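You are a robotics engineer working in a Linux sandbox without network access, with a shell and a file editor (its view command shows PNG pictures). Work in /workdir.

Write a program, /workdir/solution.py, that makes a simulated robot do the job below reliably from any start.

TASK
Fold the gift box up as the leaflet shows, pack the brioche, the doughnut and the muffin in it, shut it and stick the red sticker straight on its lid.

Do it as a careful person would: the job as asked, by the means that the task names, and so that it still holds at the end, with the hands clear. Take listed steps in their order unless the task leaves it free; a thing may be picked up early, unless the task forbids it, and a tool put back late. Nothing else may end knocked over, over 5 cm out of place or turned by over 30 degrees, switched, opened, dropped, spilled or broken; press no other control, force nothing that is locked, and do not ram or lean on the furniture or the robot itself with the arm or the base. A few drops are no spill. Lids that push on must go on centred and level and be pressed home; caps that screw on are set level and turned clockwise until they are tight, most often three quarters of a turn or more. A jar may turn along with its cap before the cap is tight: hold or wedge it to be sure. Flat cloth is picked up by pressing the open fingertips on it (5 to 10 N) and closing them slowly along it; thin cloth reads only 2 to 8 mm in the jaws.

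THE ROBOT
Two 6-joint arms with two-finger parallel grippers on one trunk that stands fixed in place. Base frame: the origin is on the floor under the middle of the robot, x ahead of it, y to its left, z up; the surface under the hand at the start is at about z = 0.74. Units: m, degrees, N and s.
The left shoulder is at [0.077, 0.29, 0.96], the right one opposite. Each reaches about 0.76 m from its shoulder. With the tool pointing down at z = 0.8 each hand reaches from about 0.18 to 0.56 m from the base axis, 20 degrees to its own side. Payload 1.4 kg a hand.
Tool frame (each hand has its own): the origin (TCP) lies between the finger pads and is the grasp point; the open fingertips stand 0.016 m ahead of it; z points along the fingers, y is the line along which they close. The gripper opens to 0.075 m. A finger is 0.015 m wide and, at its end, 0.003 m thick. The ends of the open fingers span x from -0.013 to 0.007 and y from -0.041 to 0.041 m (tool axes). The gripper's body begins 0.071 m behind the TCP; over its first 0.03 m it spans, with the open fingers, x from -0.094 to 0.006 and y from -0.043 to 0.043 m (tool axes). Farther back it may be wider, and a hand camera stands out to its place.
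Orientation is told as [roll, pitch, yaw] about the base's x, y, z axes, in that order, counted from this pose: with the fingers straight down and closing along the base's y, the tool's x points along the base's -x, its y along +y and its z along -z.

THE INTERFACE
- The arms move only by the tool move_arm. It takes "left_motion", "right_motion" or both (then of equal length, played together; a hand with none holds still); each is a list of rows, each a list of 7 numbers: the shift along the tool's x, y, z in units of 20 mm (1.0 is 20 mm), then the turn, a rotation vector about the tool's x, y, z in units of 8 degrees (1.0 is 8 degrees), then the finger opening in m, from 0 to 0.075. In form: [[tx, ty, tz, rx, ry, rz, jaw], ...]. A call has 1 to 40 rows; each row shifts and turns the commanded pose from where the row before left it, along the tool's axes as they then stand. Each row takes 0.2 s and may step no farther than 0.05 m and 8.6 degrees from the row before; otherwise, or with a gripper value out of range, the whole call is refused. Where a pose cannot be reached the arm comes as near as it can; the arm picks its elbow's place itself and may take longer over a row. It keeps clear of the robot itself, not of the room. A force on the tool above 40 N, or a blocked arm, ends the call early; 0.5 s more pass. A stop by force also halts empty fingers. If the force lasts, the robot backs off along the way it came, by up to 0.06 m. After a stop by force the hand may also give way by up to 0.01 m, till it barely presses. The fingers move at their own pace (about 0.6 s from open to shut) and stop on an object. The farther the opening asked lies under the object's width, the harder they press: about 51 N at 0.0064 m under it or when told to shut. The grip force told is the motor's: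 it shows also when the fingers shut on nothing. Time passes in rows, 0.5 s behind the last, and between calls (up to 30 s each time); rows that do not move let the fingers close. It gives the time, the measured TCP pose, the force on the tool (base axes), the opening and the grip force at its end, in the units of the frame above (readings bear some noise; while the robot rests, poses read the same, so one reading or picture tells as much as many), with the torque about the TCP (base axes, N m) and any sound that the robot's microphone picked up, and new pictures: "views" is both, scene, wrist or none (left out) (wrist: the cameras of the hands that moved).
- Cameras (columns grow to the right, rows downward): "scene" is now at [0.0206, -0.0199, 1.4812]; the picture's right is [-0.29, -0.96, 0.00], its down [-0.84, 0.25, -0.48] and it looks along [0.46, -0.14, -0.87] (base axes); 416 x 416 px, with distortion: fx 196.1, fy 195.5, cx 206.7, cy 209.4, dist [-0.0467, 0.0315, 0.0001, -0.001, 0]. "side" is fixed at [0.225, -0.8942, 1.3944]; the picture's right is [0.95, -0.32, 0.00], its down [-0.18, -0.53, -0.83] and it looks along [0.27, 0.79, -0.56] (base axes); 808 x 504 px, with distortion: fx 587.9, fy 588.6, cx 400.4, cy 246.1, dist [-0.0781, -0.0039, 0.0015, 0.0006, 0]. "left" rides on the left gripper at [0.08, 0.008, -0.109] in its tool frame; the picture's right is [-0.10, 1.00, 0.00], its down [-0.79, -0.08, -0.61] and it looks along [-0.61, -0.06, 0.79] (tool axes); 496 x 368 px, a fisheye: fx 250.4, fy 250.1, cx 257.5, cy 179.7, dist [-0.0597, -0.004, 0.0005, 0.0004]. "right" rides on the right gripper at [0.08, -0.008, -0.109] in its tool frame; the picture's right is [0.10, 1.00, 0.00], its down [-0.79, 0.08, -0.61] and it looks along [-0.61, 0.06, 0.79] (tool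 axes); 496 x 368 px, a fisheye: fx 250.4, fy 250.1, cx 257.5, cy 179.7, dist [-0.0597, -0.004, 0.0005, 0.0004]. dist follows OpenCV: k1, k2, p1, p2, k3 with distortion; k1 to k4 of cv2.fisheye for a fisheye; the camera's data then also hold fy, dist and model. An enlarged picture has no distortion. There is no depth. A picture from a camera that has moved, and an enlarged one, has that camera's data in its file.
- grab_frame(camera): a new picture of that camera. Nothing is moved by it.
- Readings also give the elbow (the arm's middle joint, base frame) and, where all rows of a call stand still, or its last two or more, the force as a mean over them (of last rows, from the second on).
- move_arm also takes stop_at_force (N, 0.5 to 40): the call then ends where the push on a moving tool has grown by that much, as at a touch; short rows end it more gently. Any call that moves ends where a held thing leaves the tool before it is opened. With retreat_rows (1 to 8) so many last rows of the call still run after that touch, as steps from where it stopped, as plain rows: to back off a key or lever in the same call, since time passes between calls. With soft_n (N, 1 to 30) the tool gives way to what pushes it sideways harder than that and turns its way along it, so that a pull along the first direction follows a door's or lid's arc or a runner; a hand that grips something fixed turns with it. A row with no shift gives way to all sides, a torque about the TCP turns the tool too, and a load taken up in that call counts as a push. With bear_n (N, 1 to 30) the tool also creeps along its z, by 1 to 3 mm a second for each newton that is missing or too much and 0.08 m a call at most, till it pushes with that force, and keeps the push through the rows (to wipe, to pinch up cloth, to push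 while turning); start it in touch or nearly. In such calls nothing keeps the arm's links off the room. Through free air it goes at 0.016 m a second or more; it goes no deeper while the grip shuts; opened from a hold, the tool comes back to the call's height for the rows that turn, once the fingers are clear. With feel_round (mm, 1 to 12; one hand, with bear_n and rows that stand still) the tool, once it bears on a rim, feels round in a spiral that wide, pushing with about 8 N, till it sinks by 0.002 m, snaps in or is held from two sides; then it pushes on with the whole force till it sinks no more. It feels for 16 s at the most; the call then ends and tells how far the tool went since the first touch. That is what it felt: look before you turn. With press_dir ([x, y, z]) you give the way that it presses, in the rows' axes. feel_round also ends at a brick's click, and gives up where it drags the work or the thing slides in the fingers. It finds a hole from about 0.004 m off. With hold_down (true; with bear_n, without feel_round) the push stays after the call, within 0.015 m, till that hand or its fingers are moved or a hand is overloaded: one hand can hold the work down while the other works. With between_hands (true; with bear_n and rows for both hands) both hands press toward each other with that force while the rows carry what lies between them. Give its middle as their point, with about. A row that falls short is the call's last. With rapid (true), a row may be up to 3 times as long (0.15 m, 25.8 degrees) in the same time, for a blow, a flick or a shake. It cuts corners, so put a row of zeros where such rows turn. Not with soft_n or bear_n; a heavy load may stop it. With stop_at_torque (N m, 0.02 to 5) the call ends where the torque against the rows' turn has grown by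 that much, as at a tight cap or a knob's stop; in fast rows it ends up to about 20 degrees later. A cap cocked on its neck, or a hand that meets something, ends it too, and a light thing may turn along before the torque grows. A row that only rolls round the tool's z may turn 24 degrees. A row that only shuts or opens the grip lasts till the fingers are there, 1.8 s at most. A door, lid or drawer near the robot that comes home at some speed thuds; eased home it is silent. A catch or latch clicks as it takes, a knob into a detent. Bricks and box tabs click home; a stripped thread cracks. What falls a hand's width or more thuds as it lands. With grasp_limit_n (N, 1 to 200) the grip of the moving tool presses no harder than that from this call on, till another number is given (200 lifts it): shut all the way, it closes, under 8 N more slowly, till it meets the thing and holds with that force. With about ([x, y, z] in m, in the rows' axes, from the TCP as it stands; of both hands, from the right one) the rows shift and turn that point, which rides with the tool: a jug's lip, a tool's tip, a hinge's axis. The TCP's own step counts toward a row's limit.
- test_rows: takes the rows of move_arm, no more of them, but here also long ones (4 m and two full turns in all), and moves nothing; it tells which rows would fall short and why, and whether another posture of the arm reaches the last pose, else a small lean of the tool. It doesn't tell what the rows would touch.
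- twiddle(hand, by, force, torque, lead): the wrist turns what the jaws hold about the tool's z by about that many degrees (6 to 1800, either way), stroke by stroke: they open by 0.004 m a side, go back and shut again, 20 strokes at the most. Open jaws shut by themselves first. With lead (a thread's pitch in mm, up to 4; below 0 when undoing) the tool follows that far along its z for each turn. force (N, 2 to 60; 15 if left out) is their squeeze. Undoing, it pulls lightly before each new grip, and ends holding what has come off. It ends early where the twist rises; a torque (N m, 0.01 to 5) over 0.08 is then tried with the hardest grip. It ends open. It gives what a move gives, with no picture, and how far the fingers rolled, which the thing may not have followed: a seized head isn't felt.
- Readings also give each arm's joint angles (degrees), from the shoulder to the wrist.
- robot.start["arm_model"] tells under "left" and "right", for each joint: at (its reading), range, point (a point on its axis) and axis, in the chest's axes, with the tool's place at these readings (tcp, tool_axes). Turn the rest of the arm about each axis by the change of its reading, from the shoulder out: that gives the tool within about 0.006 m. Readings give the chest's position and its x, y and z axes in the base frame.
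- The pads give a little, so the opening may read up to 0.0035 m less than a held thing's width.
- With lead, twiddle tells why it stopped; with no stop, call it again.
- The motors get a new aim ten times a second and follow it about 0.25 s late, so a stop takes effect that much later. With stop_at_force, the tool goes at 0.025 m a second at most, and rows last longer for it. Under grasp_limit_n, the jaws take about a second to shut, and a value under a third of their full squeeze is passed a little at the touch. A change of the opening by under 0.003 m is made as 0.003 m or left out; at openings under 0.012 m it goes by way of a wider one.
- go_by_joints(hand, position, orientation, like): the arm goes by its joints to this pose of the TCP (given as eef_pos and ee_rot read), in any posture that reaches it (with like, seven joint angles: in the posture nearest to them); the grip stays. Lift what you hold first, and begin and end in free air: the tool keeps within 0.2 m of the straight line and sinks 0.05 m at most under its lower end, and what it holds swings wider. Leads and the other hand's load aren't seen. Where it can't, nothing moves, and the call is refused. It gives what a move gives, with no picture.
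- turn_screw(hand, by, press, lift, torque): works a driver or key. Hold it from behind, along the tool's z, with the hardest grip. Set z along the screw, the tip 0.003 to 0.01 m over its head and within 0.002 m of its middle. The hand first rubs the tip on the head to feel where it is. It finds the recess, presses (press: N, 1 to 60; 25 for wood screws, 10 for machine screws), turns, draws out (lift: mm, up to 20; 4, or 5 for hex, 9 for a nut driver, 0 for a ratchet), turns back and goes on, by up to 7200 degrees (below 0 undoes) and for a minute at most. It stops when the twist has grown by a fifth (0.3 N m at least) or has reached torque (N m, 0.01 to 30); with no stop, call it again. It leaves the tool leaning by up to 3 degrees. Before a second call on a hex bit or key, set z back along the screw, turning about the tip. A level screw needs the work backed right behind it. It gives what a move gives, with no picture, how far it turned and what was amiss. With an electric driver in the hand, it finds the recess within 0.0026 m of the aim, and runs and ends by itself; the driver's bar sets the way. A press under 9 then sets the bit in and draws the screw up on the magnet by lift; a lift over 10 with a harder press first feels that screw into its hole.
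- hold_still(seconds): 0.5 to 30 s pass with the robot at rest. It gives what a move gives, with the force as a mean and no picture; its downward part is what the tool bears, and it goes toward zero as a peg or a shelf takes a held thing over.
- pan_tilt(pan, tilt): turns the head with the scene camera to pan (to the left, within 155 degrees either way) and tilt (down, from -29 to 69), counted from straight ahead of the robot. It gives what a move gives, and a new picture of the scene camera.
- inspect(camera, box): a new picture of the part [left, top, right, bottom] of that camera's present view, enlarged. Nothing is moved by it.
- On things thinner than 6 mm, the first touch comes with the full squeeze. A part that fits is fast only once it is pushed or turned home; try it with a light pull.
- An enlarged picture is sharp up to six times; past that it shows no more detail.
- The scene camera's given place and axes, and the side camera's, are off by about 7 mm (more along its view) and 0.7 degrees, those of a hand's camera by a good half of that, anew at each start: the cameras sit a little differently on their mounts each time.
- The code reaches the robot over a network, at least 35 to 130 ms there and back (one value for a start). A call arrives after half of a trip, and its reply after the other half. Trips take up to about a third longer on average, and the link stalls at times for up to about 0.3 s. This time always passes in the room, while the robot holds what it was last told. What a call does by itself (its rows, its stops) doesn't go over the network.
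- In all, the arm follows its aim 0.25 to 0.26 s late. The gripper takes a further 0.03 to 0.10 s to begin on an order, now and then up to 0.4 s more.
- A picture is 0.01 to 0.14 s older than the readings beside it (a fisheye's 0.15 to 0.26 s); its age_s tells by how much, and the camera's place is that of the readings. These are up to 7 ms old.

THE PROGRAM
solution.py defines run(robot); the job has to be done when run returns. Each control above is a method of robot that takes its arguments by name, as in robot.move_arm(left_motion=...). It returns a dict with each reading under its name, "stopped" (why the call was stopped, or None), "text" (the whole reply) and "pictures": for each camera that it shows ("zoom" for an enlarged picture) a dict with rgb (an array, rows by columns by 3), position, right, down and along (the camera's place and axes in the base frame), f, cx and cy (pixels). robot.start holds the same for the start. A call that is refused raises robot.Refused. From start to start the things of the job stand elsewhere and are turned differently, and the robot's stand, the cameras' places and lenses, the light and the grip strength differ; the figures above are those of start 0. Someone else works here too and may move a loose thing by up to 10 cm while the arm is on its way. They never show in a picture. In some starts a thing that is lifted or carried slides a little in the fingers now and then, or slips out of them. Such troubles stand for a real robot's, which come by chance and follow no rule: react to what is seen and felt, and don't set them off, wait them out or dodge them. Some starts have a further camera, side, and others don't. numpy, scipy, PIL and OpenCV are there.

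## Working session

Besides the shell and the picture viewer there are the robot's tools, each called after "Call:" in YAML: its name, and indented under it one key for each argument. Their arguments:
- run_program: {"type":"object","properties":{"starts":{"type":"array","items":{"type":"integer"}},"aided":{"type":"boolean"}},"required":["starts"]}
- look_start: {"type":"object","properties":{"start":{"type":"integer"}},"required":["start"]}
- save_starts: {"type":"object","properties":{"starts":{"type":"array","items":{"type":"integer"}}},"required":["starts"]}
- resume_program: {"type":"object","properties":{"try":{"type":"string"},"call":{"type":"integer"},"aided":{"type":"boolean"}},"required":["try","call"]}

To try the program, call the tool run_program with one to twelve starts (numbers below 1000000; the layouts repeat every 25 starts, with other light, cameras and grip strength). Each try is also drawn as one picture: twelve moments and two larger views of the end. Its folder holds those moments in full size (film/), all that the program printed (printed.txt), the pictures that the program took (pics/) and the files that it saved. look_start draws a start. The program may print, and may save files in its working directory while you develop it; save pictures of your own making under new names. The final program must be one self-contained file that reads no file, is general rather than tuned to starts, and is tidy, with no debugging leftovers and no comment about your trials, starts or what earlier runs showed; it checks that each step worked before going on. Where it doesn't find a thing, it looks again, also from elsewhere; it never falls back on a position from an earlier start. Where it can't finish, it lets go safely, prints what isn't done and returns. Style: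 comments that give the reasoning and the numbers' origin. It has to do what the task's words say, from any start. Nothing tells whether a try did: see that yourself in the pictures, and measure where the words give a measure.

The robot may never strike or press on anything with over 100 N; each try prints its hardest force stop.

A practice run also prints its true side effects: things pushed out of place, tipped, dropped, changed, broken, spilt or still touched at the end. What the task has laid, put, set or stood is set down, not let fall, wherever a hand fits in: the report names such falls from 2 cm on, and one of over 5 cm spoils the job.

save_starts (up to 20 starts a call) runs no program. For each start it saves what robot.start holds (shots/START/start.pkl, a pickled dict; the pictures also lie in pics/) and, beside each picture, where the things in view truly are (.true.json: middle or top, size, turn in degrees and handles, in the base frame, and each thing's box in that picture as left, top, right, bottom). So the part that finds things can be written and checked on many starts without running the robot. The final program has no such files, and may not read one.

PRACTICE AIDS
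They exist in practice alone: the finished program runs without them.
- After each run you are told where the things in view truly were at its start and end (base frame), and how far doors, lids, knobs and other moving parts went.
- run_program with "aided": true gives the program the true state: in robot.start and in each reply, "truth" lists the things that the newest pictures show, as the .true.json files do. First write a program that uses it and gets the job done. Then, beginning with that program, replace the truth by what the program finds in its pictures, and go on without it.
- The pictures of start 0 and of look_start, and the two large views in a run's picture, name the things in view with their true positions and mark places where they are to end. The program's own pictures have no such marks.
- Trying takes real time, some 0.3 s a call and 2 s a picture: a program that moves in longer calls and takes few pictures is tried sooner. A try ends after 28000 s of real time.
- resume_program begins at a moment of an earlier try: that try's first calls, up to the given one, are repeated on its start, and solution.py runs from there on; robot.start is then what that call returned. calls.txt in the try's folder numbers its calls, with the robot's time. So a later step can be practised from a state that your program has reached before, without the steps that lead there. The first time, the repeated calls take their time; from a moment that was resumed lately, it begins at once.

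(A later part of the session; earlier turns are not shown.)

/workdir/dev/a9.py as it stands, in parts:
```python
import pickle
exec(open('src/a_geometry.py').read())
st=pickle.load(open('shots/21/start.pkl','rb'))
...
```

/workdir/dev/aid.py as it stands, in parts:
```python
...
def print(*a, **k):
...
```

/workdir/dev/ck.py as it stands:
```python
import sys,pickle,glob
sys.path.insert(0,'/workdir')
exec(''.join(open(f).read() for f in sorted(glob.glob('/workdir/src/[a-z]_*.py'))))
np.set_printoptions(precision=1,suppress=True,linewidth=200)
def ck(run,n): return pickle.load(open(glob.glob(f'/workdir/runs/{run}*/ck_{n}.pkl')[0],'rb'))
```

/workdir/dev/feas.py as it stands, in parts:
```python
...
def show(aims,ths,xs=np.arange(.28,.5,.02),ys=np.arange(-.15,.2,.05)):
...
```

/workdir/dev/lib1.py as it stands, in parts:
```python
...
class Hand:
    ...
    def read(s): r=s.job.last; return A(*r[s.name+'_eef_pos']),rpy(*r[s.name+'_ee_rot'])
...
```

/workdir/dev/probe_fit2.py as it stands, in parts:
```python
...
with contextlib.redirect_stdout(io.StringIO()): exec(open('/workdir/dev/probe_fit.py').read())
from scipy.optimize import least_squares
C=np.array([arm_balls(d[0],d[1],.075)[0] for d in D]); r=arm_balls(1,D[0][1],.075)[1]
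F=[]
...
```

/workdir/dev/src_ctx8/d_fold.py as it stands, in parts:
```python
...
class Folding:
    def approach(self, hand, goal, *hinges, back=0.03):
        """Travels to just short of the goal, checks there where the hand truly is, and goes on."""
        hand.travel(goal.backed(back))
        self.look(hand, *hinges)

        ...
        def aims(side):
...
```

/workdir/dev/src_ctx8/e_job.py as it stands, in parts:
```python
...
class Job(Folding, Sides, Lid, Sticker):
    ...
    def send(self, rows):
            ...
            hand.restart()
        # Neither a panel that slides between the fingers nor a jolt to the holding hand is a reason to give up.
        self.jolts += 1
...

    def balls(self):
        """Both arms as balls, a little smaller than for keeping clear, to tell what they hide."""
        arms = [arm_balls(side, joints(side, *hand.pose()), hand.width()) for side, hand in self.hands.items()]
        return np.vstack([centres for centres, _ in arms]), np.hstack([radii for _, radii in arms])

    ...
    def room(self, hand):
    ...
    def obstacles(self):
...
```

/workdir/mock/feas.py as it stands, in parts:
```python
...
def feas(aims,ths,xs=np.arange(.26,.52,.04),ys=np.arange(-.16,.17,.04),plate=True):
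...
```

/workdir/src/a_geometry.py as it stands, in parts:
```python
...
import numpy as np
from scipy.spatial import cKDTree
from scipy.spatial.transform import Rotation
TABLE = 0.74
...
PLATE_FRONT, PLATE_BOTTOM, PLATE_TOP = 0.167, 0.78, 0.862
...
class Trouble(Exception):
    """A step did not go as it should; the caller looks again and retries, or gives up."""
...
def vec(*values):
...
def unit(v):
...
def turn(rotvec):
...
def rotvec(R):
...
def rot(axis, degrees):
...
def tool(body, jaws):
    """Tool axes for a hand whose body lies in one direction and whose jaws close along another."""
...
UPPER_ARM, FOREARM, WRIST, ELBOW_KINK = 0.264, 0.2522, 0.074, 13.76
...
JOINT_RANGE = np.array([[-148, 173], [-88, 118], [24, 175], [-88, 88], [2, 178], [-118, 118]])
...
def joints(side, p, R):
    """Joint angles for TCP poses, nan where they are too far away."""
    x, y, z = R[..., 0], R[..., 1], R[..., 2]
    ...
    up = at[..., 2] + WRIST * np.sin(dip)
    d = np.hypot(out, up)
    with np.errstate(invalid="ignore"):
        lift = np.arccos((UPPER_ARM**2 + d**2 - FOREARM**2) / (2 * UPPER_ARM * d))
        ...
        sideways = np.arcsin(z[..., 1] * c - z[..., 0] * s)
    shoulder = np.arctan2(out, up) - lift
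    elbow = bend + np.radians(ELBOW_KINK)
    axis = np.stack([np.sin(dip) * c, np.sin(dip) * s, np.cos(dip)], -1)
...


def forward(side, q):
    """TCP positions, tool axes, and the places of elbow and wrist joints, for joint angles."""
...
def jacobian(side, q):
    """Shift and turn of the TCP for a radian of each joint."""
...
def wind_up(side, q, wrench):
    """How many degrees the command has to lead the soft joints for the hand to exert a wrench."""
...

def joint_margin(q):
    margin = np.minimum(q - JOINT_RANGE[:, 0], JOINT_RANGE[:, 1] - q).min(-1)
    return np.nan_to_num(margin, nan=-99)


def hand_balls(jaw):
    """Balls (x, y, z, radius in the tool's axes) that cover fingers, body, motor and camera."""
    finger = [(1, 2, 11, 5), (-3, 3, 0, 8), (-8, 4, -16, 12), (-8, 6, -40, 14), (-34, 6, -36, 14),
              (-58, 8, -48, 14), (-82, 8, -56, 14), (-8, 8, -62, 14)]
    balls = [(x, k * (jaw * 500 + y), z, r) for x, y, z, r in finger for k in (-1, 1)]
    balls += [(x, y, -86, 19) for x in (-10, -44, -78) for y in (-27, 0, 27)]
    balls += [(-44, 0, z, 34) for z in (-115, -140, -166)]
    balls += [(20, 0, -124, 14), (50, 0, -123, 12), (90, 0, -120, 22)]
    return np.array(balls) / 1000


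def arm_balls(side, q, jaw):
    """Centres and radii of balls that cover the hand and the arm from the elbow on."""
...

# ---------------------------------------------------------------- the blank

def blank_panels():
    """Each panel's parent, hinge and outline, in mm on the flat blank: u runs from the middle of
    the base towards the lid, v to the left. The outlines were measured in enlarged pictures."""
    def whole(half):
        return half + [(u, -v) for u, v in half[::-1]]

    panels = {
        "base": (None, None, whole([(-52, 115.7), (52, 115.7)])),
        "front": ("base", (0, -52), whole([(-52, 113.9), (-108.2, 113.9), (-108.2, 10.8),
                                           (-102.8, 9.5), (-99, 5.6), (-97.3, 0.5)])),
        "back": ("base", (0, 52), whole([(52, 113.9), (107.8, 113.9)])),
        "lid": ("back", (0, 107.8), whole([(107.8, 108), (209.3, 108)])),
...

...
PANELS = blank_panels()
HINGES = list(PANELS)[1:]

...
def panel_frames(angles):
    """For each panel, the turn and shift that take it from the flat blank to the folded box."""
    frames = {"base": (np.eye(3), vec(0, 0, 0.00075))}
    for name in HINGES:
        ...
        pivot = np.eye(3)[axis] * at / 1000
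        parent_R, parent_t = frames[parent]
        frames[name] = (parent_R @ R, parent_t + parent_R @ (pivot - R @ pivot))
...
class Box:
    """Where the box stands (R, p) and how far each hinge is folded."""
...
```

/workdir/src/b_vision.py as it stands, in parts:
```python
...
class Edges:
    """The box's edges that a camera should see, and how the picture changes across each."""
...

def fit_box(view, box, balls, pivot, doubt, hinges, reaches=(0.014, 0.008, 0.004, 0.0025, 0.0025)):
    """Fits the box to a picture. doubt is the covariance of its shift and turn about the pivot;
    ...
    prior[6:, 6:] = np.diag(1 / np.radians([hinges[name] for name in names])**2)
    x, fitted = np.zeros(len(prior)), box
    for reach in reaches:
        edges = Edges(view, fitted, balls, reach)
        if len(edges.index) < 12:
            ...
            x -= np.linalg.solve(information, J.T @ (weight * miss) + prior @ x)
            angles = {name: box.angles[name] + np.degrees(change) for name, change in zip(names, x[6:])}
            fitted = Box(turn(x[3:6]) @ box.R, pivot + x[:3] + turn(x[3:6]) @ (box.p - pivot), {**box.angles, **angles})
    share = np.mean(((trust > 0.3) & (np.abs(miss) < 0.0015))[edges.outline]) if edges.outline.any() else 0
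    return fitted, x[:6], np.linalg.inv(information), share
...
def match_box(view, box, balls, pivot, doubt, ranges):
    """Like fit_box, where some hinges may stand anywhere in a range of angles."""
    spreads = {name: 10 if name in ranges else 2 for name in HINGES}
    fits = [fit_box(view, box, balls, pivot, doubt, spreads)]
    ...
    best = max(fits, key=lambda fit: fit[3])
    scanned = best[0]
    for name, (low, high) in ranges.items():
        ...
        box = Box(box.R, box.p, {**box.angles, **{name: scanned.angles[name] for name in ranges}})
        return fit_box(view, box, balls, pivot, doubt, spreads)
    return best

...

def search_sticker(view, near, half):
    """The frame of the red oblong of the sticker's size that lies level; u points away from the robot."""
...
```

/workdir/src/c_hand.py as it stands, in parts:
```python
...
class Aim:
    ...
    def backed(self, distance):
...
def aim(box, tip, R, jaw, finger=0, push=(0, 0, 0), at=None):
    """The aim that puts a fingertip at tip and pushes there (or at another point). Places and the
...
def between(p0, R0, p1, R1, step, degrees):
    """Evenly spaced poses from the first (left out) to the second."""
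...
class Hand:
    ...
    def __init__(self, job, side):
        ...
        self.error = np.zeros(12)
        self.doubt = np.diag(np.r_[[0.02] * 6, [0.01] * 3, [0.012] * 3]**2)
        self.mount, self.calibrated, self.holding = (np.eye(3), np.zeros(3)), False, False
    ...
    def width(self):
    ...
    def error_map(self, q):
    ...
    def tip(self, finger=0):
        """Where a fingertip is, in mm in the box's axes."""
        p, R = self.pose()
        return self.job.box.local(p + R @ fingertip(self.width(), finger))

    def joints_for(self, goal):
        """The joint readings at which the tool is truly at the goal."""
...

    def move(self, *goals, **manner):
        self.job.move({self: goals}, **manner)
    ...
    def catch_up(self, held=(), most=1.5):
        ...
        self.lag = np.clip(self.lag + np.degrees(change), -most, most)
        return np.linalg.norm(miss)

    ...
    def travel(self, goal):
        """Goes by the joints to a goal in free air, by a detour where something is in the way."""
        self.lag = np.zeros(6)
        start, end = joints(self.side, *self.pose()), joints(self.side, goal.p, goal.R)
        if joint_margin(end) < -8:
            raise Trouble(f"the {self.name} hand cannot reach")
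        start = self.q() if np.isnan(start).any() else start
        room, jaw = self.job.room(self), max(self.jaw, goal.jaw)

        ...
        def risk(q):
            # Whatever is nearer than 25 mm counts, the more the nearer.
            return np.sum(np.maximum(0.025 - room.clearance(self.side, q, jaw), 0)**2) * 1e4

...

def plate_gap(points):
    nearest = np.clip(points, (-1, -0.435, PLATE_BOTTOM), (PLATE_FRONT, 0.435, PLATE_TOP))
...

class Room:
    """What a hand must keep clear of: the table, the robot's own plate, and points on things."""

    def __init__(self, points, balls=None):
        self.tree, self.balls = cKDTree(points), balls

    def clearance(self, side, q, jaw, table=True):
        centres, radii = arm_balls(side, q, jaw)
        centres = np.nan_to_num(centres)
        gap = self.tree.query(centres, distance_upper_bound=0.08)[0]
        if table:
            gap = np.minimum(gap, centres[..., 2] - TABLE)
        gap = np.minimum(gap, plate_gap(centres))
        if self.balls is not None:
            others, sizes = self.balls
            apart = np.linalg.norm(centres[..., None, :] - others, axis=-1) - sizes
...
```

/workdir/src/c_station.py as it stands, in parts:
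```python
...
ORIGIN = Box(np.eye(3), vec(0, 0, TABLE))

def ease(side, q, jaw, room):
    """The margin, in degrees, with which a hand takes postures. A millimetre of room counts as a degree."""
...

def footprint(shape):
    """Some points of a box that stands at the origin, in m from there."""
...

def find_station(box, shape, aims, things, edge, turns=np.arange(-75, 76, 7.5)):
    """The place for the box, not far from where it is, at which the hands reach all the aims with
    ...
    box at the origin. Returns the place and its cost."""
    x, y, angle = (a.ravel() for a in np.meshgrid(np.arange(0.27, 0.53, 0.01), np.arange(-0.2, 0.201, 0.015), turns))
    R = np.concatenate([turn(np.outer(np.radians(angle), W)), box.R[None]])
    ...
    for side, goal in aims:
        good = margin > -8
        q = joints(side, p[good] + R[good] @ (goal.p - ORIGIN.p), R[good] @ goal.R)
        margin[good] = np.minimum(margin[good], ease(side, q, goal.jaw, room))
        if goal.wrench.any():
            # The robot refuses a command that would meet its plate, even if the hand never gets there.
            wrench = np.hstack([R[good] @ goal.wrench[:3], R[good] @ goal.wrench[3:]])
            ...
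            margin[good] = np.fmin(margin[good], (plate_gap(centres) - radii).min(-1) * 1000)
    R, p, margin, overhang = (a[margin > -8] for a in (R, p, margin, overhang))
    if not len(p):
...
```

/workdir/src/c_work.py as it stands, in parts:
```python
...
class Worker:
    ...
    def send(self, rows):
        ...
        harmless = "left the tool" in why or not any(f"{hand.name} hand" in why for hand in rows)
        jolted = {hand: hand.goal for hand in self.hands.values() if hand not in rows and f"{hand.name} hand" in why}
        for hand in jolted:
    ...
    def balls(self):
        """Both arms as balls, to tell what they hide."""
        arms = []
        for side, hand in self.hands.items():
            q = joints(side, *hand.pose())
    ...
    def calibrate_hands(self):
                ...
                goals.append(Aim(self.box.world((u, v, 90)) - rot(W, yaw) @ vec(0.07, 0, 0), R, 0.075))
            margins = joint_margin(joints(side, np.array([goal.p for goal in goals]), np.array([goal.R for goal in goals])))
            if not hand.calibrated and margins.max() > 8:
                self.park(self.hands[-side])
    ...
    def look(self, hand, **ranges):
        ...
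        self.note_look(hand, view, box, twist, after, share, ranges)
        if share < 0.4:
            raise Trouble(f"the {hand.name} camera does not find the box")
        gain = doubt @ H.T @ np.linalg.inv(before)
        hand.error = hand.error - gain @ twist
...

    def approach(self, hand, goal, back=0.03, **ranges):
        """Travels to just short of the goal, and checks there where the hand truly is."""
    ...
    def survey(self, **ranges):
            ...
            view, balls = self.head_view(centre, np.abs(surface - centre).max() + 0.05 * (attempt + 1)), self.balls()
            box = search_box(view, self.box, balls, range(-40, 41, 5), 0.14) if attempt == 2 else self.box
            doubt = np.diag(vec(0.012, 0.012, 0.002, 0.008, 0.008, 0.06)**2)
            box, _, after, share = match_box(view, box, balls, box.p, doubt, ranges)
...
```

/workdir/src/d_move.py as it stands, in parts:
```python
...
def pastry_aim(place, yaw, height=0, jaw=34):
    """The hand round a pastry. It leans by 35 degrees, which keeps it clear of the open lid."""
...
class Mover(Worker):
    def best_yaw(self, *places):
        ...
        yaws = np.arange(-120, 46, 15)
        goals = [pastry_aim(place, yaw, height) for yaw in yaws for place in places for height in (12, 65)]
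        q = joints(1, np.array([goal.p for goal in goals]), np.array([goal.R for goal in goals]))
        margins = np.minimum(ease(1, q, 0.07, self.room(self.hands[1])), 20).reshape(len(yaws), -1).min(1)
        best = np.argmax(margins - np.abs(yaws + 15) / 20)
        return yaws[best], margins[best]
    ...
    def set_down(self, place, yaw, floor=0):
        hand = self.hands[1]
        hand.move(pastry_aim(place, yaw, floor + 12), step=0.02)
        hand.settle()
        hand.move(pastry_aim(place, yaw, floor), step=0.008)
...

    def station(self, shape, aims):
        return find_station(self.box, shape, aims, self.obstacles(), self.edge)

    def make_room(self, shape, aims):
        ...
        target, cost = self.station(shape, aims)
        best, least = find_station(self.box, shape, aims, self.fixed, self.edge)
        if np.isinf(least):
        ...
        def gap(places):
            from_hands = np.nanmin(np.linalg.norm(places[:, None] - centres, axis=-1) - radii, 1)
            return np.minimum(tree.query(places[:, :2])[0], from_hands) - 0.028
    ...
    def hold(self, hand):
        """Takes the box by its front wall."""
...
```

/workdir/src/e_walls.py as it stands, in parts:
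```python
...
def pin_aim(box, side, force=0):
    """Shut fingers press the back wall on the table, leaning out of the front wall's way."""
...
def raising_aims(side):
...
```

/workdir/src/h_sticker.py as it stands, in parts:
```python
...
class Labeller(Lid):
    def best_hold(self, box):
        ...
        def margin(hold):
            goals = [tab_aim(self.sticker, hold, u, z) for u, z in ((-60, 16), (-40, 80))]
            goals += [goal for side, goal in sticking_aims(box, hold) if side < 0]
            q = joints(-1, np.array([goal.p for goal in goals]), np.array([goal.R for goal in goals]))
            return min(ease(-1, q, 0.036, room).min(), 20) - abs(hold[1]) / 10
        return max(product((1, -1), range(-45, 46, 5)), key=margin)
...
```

```bash
cd /workdir && cat > dev/t1.py <<'E'
exec(open('/workdir/dev/ck.py').read())
for n in (105,114,123,138):
    d,h=ck('061_start18',n); q=np.delete(d['state']['right_joint angles'],2)
    c,r=arm_balls(-1,q,.075); g=(plate_gap(c)-r)*1000; k=g.argmin(); print(n,q,d['state']['right_eef_pos'],'gap',g.min().round(1),k,len(g),c[k]*1000,'err',h[-1]['error']*1000)
    p,R=h[-1]['command']; q=joints(-1,p,R); c,r=arm_balls(-1,q,.075); g=(plate_gap(c)-r)*1000; k=g.argmin(); print('   cmd',q,p*1000,g.min().round(1),k,c[k]*1000)
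E
python3 dev/t1.py
```

```text
105 [ 60.5  41.  102.4  37.6  92.1 -39.5] [0.262, -0.0128, 0.7598] gap 20.3 13 40 [201.3  61.9 812. ] err [ -7.6  -9.2   7.4  -4.8 -27.5  12.1   1.1 -11.7  -3.1  -0.8  -6.3  -8. ]
   cmd [ 60.5  47.2 105.   33.6  85.5 -39.6] [231.9 -26.5 713.3] 1.0 13 [179.8  49.3 772.1]
114 [ 60.6  40.6 103.2  37.1  92.2 -38.9] [0.26, -0.0142, 0.7596] gap 19.1 13 40 [200.1  60.6 811.7] err [ -7.9  -8.8   7.5  -5.4 -28.1  11.7   0.6 -12.6  -1.7  -7.    1.6  -1.4]
   cmd [ 60.5  46.8 105.8  32.7  85.4 -39. ] [230.9 -27.1 712.8] 0.8 13 [179.5  48.9 772.1]
123 [ 60.7  40.  103.8  37.   91.1 -39.3] [0.2565, -0.0136, 0.7609] gap 15.5 13 40 [196.5  60.  814.6] err [ -7.9  -8.6   7.6  -5.6 -28.   11.8   0.7 -11.1  -1.5  -5.2   0.   -6. ]
   cmd [ 60.7  40.  103.7  37.   91.1 -39.2] [256.5 -13.6 760.9] 16.0 13 [197.   60.5 814.7]
138 [ 60.4  38.7 105.3  39.8  88.2 -38.7] [0.2411, -0.0268, 0.7646] gap 5.6 13 40 [186.6  49.8 821.1] err [ -7.2  -8.5   7.6  -5.7 -27.6  12.1   5.  -14.1  -1.3  -5.2   0.8  -5. ]
   cmd [ 60.3  38.7 105.4  39.7  88.2 -38.8] [241.1 -26.8 764.6] 5.7 13 [186.7  49.4 820.9]
```

```bash
cd /workdir && cat > dev/t1.py <<'E'
exec(open('/workdir/dev/feas.py').read())
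side=1
A=raising_aims(1)
print('grasp'); show(A[1:4],(-15,0,15,30),xs=np.arange(.32,.5,.02),ys=np.arange(-.1,.2,.05))
def pin2(yaw,lean=.5): return aim(ORIGIN,(84,-98,1.5),tool(W-lean*V,rot(W,yaw)@U),0,0,-12*W)
for yaw in (0,-20,20):
    print('pin',yaw); show([(-1,pin2(yaw))],(15,),xs=np.arange(.34,.46,.03),ys=np.arange(-.1,.2,.05))
print(pin2(0).R, pin_aim(ORIGIN,-1).R)
E
python3 dev/t1.py
```

```text
grasp
theta -15    y:    -0.10    -0.05     0.00     0.05     0.10     0.15     0.20
  x=0.32        19/0j0   16/0j3   13/0j3   13/0j3   -2/0j6        .        .
  x=0.34        17/1j4   17/1j4   14/1j4   11/1j4   -1/0j6        .        .
  x=0.36        11/1j4   11/1j4   10/1j4    7/1j4    0/0j6        .        .
  x=0.38         1/1j4    5/1j4    5/1j4    2/1j4   -1/1j4        .        .
  x=0.40             .   -6/1j4   -2/1j4   -4/1j4   -7/1j4        .        .
theta 0    y:    -0.10    -0.05     0.00     0.05     0.10     0.15     0.20
  x=0.32        -9/0j0   -9/0j0   -9/0j0   -9/0j0   -9/0j0   -9/0j0        .
  x=0.34         9/0j0    9/0j0    6/0j3    2/0j3    3/0j3    5/0j6        .
  x=0.36        25/0j3   16/0j3   10/0j3    7/0j3    7/0j3    8/0j6        .
  x=0.38        28/0j3   20/0j3   14/0j3   11/0j3   12/0j3   10/0j6   -9/0j6
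  x=0.40        29/1j4   24/0j3   18/0j3   15/0j3   14/1j4    8/1j4   -5/0j6
  x=0.42        23/1j4   23/1j4   20/1j4   15/1j4   10/1j4    4/1j4   -2/1j4
  x=0.44        16/1j4   17/1j4   15/1j4   11/1j4    6/1j4   -0/1j4   -7/1j4
  x=0.46             .    8/1j4    8/1j4    5/1j4   -0/1j4   -7/1j4        .
  x=0.48             .        .        .   -7/1j4        .        .        .
theta 15    y:    -0.10    -0.05     0.00     0.05     0.10     0.15     0.20
  x=0.36         2/0j0    2/0j0    2/0j0    0/0j3   -4/0j3   -4/0j3    2/0j0
  x=0.38        22/0j0   20/0j3   11/0j3    4/0j3   -1/0j3    0/0j3    6/0j3
  x=0.40        32/0j3   23/0j3   14/0j3    7/0j3    4/0j3    4/0j3    9/0j3
  x=0.42        35/0j3   25/0j3   17/0j3   11/0j3    8/0j3    8/0j3   13/0j3
  x=0.44        38/0j3   29/0j3   21/0j3   15/0j3   12/0j3   13/0j3   13/1j4
  x=0.46        41/1j4   32/0j3   25/0j3   19/0j3   17/0j3   17/0j3   10/1j4
  x=0.48        36/1j3   35/1j4   29/0j3   24/0j3   21/1j4   14/1j4    6/1j4
theta 30    y:    -0.10    -0.05     0.00     0.05     0.10     0.15     0.20
  x=0.40        -5/0j0   -5/0j0   -5/0j0   -5/0j0   -5/0j0   -5/0j0   -5/0j0
  x=0.42        15/0j0   15/0j0   15/0j0   13/0j3    5/0j3    0/0j3   -1/0j3
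  x=0.44        35/0j0   35/0j0   25/0j3   16/0j3    9/0j3    4/0j3    4/0j3
  x=0.46        48/0j3   37/0j3   27/0j3   19/0j3   13/0j3    9/0j3    8/0j3
  x=0.48        51/0j3   40/0j3   31/0j3   23/0j3   17/0j3   13/0j3   12/0j3
pin 0
theta 15    y:    -0.10    -0.05     0.00     0.05     0.10     0.15     0.20
  x=0.34        43/0j6   36/0j6   28/0j6   21/0j6   15/0j6    9/0j6    4/0j6
  x=0.37        38/0j4   36/0j6   29/0j6   23/0j6   17/0j6   11/0j6    4/0j3
  x=0.40        31/0j4   34/0j4   30/0j6   24/0j6   18/0j6   -4/0j3        .
  x=0.43        21/0j3   21/0j3   17/0j3    6/0j3        .        .        .
pin -20
theta 15    y:    -0.10    -0.05     0.00     0.05     0.10     0.15     0.20
  x=0.34        25/0j6   18/0j6   10/0j6    3/0j6   -4/0j6        .        .
  x=0.37        26/0j6   18/0j6   11/0j6    4/0j6   -2/0j6   -7/0j6        .
  x=0.40        26/0j6   19/0j6   12/0j6    6/0j6   -0/0j6   -6/0j6        .
  x=0.43        26/0j6   19/0j6   13/0j6    7/0j6    1/0j6        .        .
pin 20
theta 15    y:    -0.10    -0.05     0.00     0.05     0.10     0.15     0.20
  x=0.34        42/0j4   45/0j4   46/0j6   39/0j6   33/0j6   28/0j6   18/0j3
  x=0.37        36/0j4   38/0j4   40/0j4   40/0j4   32/0j3   16/0j3        .
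  x=0.40        28/0j4   30/0j4   30/0j3   22/0j3    7/0j3        .        .
  x=0.43         8/0j3    7/0j3   -3/0j3        .        .        .        .
[[ 0.   1.   0. ]
 [ 0.9  0.   0.4]
 [ 0.4  0.  -0.9]] [[ 0.   1.   0. ]
 [ 0.9  0.   0.4]
 [ 0.4  0.  -0.9]]
```

```bash
cd /workdir && cp -r src dev/src_ctx9 && python3 - <<'E'
import re,os
def sub(f,a,b,n=1):
    s=open(f).read(); assert s.count(a)>=1,(f,a); assert n==0 or s.count(a)==n,(f,a,s.count(a)); open(f,'w').write(s.replace(a,b))
open('dev/ed.py','w').write('''def sub(f,a,b,n=1):
    f=f if '/' in f else '/workdir/src/'+f+'.py'
    s=open(f).read(); assert s.count(a)>=1,(f,a); assert n==0 or s.count(a)==n,(f,a,s.count(a)); open(f,'w').write(s.replace(a,b))
def cut(f,a,b,new):
    "replace from the start of a up to (not including) b"
    f=f if '/' in f else '/workdir/src/'+f+'.py'
    s=open(f).read(); assert s.count(a)==1,(f,a,s.count(a)); i=s.index(a); j=len(s) if b is None else s.index(b,i+1); open(f,'w').write(s[:i]+new+s[j:])
''')
exec(open('dev/ed.py').read())
g='a_geometry'
sub(g,"from scipy.spatial import cKDTree","from scipy.optimize import least_squares\nfrom scipy.spatial import cKDTree")
sub(g,'"""Joint angles for TCP poses, nan where they are too far away."""','"""Joint angles for TCP poses. Where they are too far away, the elbow lacks a degree for each mm."""')
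cut(g,"    d = np.hypot(out, up)\n","    shoulder = np.arctan2","""    d = np.clip(np.hypot(out, up), 0.02, UPPER_ARM + FOREARM - 1e-9)
    lift = np.arccos((UPPER_ARM**2 + d**2 - FOREARM**2) / (2 * UPPER_ARM * d))
    bend = np.arccos((d**2 - UPPER_ARM**2 - FOREARM**2) / (2 * UPPER_ARM * FOREARM))
    sideways = np.arcsin(np.clip(z[..., 1] * c - z[..., 0] * s, -1, 1))
""")
sub(g,"elbow = bend + np.radians(ELBOW_KINK)","elbow = bend + np.radians(ELBOW_KINK - 1000 * (np.hypot(out, up) - d))")
cut(g,"def joint_margin(q):","def hand_balls",'''def joint_margin(q):
    return np.minimum(q - JOINT_RANGE[:, 0], JOINT_RANGE[:, 1] - q).min(-1)


def within_range(side, q, p, R):
    """The posture q, or where the joints do not go so far, one that keeps the place and gives up some of the turn."""
    def miss(trial):
        place, axes, _ = forward(side, trial)
        return np.r_[(place - p) * 1000, rotvec(axes @ R.T) * 20]

    low, high = JOINT_RANGE[:, 0] + [1, 1, -4, 1, 1, 1], JOINT_RANGE[:, 1] - 1
    inside = np.clip(q, low, high)
    return q if (inside == q).all() else least_squares(miss, inside, bounds=(low - 0.01, high + 0.01), max_nfev=15).x


''')
sub(g,'''

# ---------------------------------------------------------------- the blank
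''','''

def off_plate(side, q, jaw):
    """The gap between the arm and the robot's plate, and the way from the plate across that gap."""
    centres, radii = arm_balls(side, q, jaw)
    way = centres - np.clip(centres, (-1, -0.435, PLATE_BOTTOM), (PLATE_FRONT, 0.435, PLATE_TOP))
    # The robot refuses to come nearer than 5 mm.
    gap = np.linalg.norm(way, axis=-1) - radii - 0.005
    return gap.min(-1), np.take_along_axis(way, gap.argmin(-1)[..., None, None], -2)[..., 0, :]


# ---------------------------------------------------------------- the blank
''')
sub(g,'''the base towards the lid, v to the left. The outlines were measured in enlarged pictures."""''','''the base towards the lid, v to the left. The outlines were measured in enlarged pictures.
    Base and back wall both turn about the back crease, as either may be the one on the table."""''')
sub(g,'"base": (None, None, whole','"base": (None, (0, 52), whole')
sub(g,'"back": ("base", (0, 52)','"back": (None, (0, 52)')
sub(g,"HINGES = list(PANELS)[1:]","HINGES = list(PANELS)")
sub(g,'frames = {"base": (np.eye(3), vec(0, 0, 0.00075))}','frames = {}')
sub(g,"parent_R, parent_t = frames[parent]","parent_R, parent_t = frames.get(parent, (np.eye(3), 0.00075 * W))")

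v='b_vision'
sub(v,"def fit_box(view, box, balls, pivot, doubt, hinges, reaches=(0.014, 0.008, 0.004, 0.0025, 0.0025)):",
 "def fit_box(view, box, balls, pivot, doubt, hinges, start=np.zeros(6), reaches=(0.014, 0.008, 0.004, 0.0025, 0.0025)):")
sub(v,"""    x, fitted = np.zeros(len(prior)), box
    for reach in reaches:
        edges = Edges(view, fitted, balls, reach)""","""
    def changed(x):
        angles = {name: box.angles[name] + np.degrees(change) for name, change in zip(names, x[6:])}
        return Box(turn(x[3:6]) @ box.R, pivot + x[:3] + turn(x[3:6]) @ (box.p - pivot), {**box.angles, **angles})

    x = np.r_[start, np.zeros(len(names))]
    fitted = changed(x)
    for reach in reaches:
        edges = Edges(view, fitted, balls, reach)""")
cut(v,"            angles = {name: box.angles[name] + np.degrees(change) for name, change in zip(names, x[6:])}\n            fitted = Box(","    share = np.mean(((trust","            fitted = changed(x)\n")
cut(v,"    spreads = {name: 10 if name in ranges","    scanned = best[0]","""    spreads = {name: 10 if name in ranges else 0.5 if name == "base" else 2 for name in HINGES}
    best = fit_box(view, box, balls, pivot, doubt, spreads)
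    # If that fails, the fit starts anew from far out along each main axis of the doubt.
    scale = vec(1, 1, 1, 0.15, 0.15, 0.15)
    values, axes = np.linalg.eigh(doubt * np.outer(scale, scale))
    for start in [np.zeros(6)] + [k * np.sqrt(values[n]) * axes[:, n] / scale for n in (5, 4, 3) for k in (2, -2)]:
        if best[3] < 0.5:
            fit = fit_box(view, box, balls, pivot, doubt, spreads, start, (0.03, 0.02, 0.012, 0.007, 0.004, 0.0025))
            best = max(best, fit, key=lambda fit: fit[3])
""")
sub(v,"""        return fit_box(view, box, balls, pivot, doubt, spreads)
    return best""","""        return fit_box(view, box, balls, pivot, doubt, spreads, best[1])
    return best""")

h='c_hand'
sub(h,"self.doubt = np.diag(np.r_[[0.02] * 6, [0.01] * 3, [0.012] * 3]**2)","self.doubt = np.diag(np.r_[[0.02] * 3, [0.03] * 3, [0.01] * 3, [0.012] * 3]**2)")
cut(h,"    def joints_for(self, goal):","    def move(self, *goals",'''    def readings(self, p, R):
        """The joint readings at which the tool is truly at these poses."""
        twist = jacobian(self.side, joints(self.side, p, R)) @ self.error[:6] + self.error[6:]
        return joints(self.side, p - twist[..., :3], turn(-twist[..., 3:]) @ R)

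    def joints_for(self, p, R):
        q = self.readings(p, R)
        if joint_margin(q) < -18:
            raise Trouble(f"the {self.name} hand cannot reach")
        twist = self.error_map(q) @ self.error
        return within_range(self.side, q, p - twist[:3], turn(-twist[3:]) @ R)

    def allowed(self, q):
        """The pose for a posture, held back from the joints' ends and from the plate."""
        q = np.clip(q, JOINT_RANGE[:, 0] + [1, 1, -6, 1, 1, 1], JOINT_RANGE[:, 1] - 1)
        p, R, _ = forward(self.side, q)
        gap, way = off_plate(self.side, q, max(self.jaw, self.width()))
        return p + np.clip(0.001 - gap, 0, 0.015) * unit(way + 1e-9 * U), R

    def rows_to(self, goal, step, degrees):
        """The rows from the present command to a goal, in a straight line as far as the joints allow."""
        q, poses = self.joints_for(goal.p, goal.R), [self.command]
        for pose in between(*self.command, *self.allowed(q + wind_up(self.side, q, goal.wrench) + self.lag), step, degrees):
            poses += between(*poses[-1], *self.allowed(joints(self.side, *pose)), 0.049, 8.5)
        openings = np.linspace(self.jaw, goal.jaw, len(poses))[1:]
        self.command, self.jaw, self.goal = poses[-1], goal.jaw, goal
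        return [[*(p1 - p) @ R / 0.02, *np.degrees(rotvec(R.T @ R1)) / 8, opening]
                for (p, R), (p1, R1), opening in zip(poses, poses[1:], openings)]

''')
cut(h,"        p, R = self.pose()\n        miss = self.goal.p - p","        return np.linalg.norm(miss)","""        p = self.pose()[0]
        miss = self.goal.p - p
        for direction in held:
            miss = miss - direction * (direction @ miss)
        self.lag = np.clip(self.lag + self.joints_for(p + miss, self.goal.R) - self.q(), -most, most)
""")
cut(h,"        start, end = joints(self.side, *self.pose())","        room, jaw =","""        start, end = joints(self.side, *self.pose()), joints(self.side, goal.p, goal.R)
        if joint_margin(end) < -18:
            raise Trouble(f"the {self.name} hand cannot reach")
""")
sub(h,"""            return np.sum(np.maximum(0.025 - room.clearance(self.side, q, jaw), 0)**2) * 1e4""",
"""            gap = np.minimum(room.clearance(self.side, q, jaw, TABLE), off_plate(self.side, q, jaw)[0])
            return np.sum(np.maximum(0.025 - gap, 0)**2) * 1e4""")
cut(h,"def plate_gap(points):",None,'''class Room:
    """What a hand must keep clear of: points on things, and the balls of the other arm."""

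    def __init__(self, points, balls=None):
        self.tree, self.balls = cKDTree(points), balls

    def clearance(self, side, q, jaw, floor=0):
        centres, radii = arm_balls(side, q, jaw)
        gap = np.minimum(self.tree.query(centres, distance_upper_bound=0.08)[0], centres[..., 2] - floor)
        if self.balls is not None:
            others, sizes = self.balls
            apart = np.linalg.norm(centres[..., None, :] - others, axis=-1) - sizes
            gap = np.minimum(gap, apart.min(-1))
        return (gap - radii).min(-1)
''')
sub(h,"    def allowed(self, q):",'''    def ease(self, p, R, jaw, room, wrench=None):
        """The margin, in degrees, with which the hand takes poses. A millimetre of room counts as a degree."""
        q = joints(self.side, p, R)
        margin = joint_margin(q)
        near = margin > -15
        if near.any():
            read = self.readings(p[near], R[near])
            gap = np.minimum(room.clearance(self.side, q[near], jaw), off_plate(self.side, read, jaw)[0])
            if wrench is not None:
                # A command that would meet the plate is refused, even if the hand never gets there.
                gap = np.minimum(gap, off_plate(self.side, read + wind_up(self.side, read, wrench[near]), jaw)[0] + 0.008)
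            margin[near] = np.minimum(joint_margin(read), gap * 1000)
        return margin

    def ease_of(self, goals, room):
        p, R = np.array([goal.p for goal in goals]), np.array([goal.R for goal in goals])
        return self.ease(p, R, max(goal.jaw for goal in goals), room)

    def allowed(self, q):''')

s='c_station'
cut(s,"def ease(side, q","def footprint","")
sub(s,"def find_station(box, shape, aims, things, edge, turns=np.arange(-75, 76, 7.5)):","def find_station(box, shape, aims, hands, things, edge):")
sub(s,"""    x, y, angle = (a.ravel() for a in np.meshgrid(np.arange(0.27, 0.53, 0.01), np.arange(-0.2, 0.201, 0.015), turns))""",
"""    x, y, angle = np.mgrid[0.27:0.53:0.012, -0.2:0.201:0.02, -75:76:7.5].reshape(3, -1)""")
cut(s,"        good = margin > -8\n","    R, p, margin, overhang = (a[","""        good = margin > -8
        wrench = np.hstack([R[good] @ goal.wrench[:3], R[good] @ goal.wrench[3:]]) if goal.wrench.any() else None
        ease = hands[side].ease(p[good] + R[good] @ (goal.p - ORIGIN.p), R[good] @ goal.R, goal.jaw, room, wrench)
        margin[good] = np.minimum(margin[good], ease)
""")

w='c_work'
cut(w,"        # Neither a panel that slides","        jolted = {","""        # A panel that slides between the fingers, a jolt to the holding hand, or a small shortfall do no harm.
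        self.jolts += 1
        short = [(float(m), float(degrees)) for m, degrees in re.findall(r"short by ([\\d.]+) m and ([\\d.]+) deg", why)]
        harmless = "left the tool" in why or not any(f"{hand.name} hand" in why for hand in rows)
        harmless |= bool(short) and all(m < 0.008 and degrees < 6 for m, degrees in short)
""")
cut(w,"        arms = []\n        for side, hand in self.hands.items():","        return np.vstack([centres for centres, _ in arms]), np.hstack","""        arms = [arm_balls(side, joints(side, *hand.pose()), hand.width()) for side, hand in self.hands.items()]
""")
sub(w,"""            margins = joint_margin(joints(side, np.array([goal.p for goal in goals]), np.array([goal.R for goal in goals])))
""","""            margins = hand.ease_of(goals, Room(self.obstacles()))
""")
sub(w,"""        if share < 0.4:
            raise Trouble(f"the {hand.name} camera does not find the box")
""","""        if share < 0.4 or np.linalg.norm(twist[:3]) > 2.5 * np.sqrt(np.trace(before[:3, :3])):
            # Either the box has been moved, which the head camera will show, or the hand is farther off than thought.
            hand.doubt = doubt
            raise Trouble(f"the {hand.name} camera does not find the box in its place")
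""")
sub(w,"""    def approach(self, hand, goal, back=0.03, **ranges):""","""    def approach(self, hand, goal, short=0.03, **ranges):""")
sub(w,"hand.travel(goal.backed(back))","hand.travel(goal.backed(short))")
sub(w,"range(-40, 41, 5), 0.14)","range(-70, 71, 5), 0.18)")
sub(w,"doubt = np.diag(vec(0.012, 0.012, 0.002, 0.008, 0.008, 0.06)**2)","doubt = np.diag(vec(0.012, 0.012, 0.001, 0.004, 0.004, 0.06)**2)")

m='d_move'
cut(m,"        q = joints(1, np.array([goal.p for goal in goals])","        best = np.argmax(margins - np.abs(yaws","""        hand = self.hands[1]
        margins = np.minimum(hand.ease_of(goals, self.room(hand)), 20).reshape(len(yaws), -1).min(1)
""")
sub(m,"pastry_aim(place, yaw, height) for yaw in yaws","pastry_aim(place, yaw, height, 70) for yaw in yaws")
sub(m,"""    def station(self, shape, aims):
        return find_station(self.box, shape, aims, self.obstacles(), self.edge)
""",'''    def station(self, shape, aims, pastries=True):
        return find_station(self.box, shape, aims, self.hands, self.obstacles() if pastries else self.fixed, self.edge)

    def best_side(self, shape, aims):
        """The side whose hand does a step best, given the step's aims for a side."""
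        return min(self.hands, key=lambda side: self.station(shape, aims(side), False)[1])
''')
sub(m,"best, least = find_station(self.box, shape, aims, self.fixed, self.edge)","best, least = self.station(shape, aims, False)")
sub(m,"np.nanmin(np.linalg.norm(places[:, None] - centres, axis=-1) - radii, 1)","np.min(np.linalg.norm(places[:, None] - centres, axis=-1) - radii, 1)")
sub('h_sticker',"""            q = joints(-1, np.array([goal.p for goal in goals]), np.array([goal.R for goal in goals]))
            return min(ease(-1, q, 0.036, room).min(), 20) - abs(hold[1]) / 10""","""            return min(self.hands[-1].ease_of(goals, room).min(), 20) - abs(hold[1]) / 10""")
sub('h_sticker',"goals = [tab_aim(self.sticker, hold, u, z) for u, z in ((-60, 16), (-40, 80))]","goals = [tab_aim(self.sticker, hold, u, z, 36) for u, z in ((-60, 16), (-40, 80))]")
E
```

```text
(no output)
```

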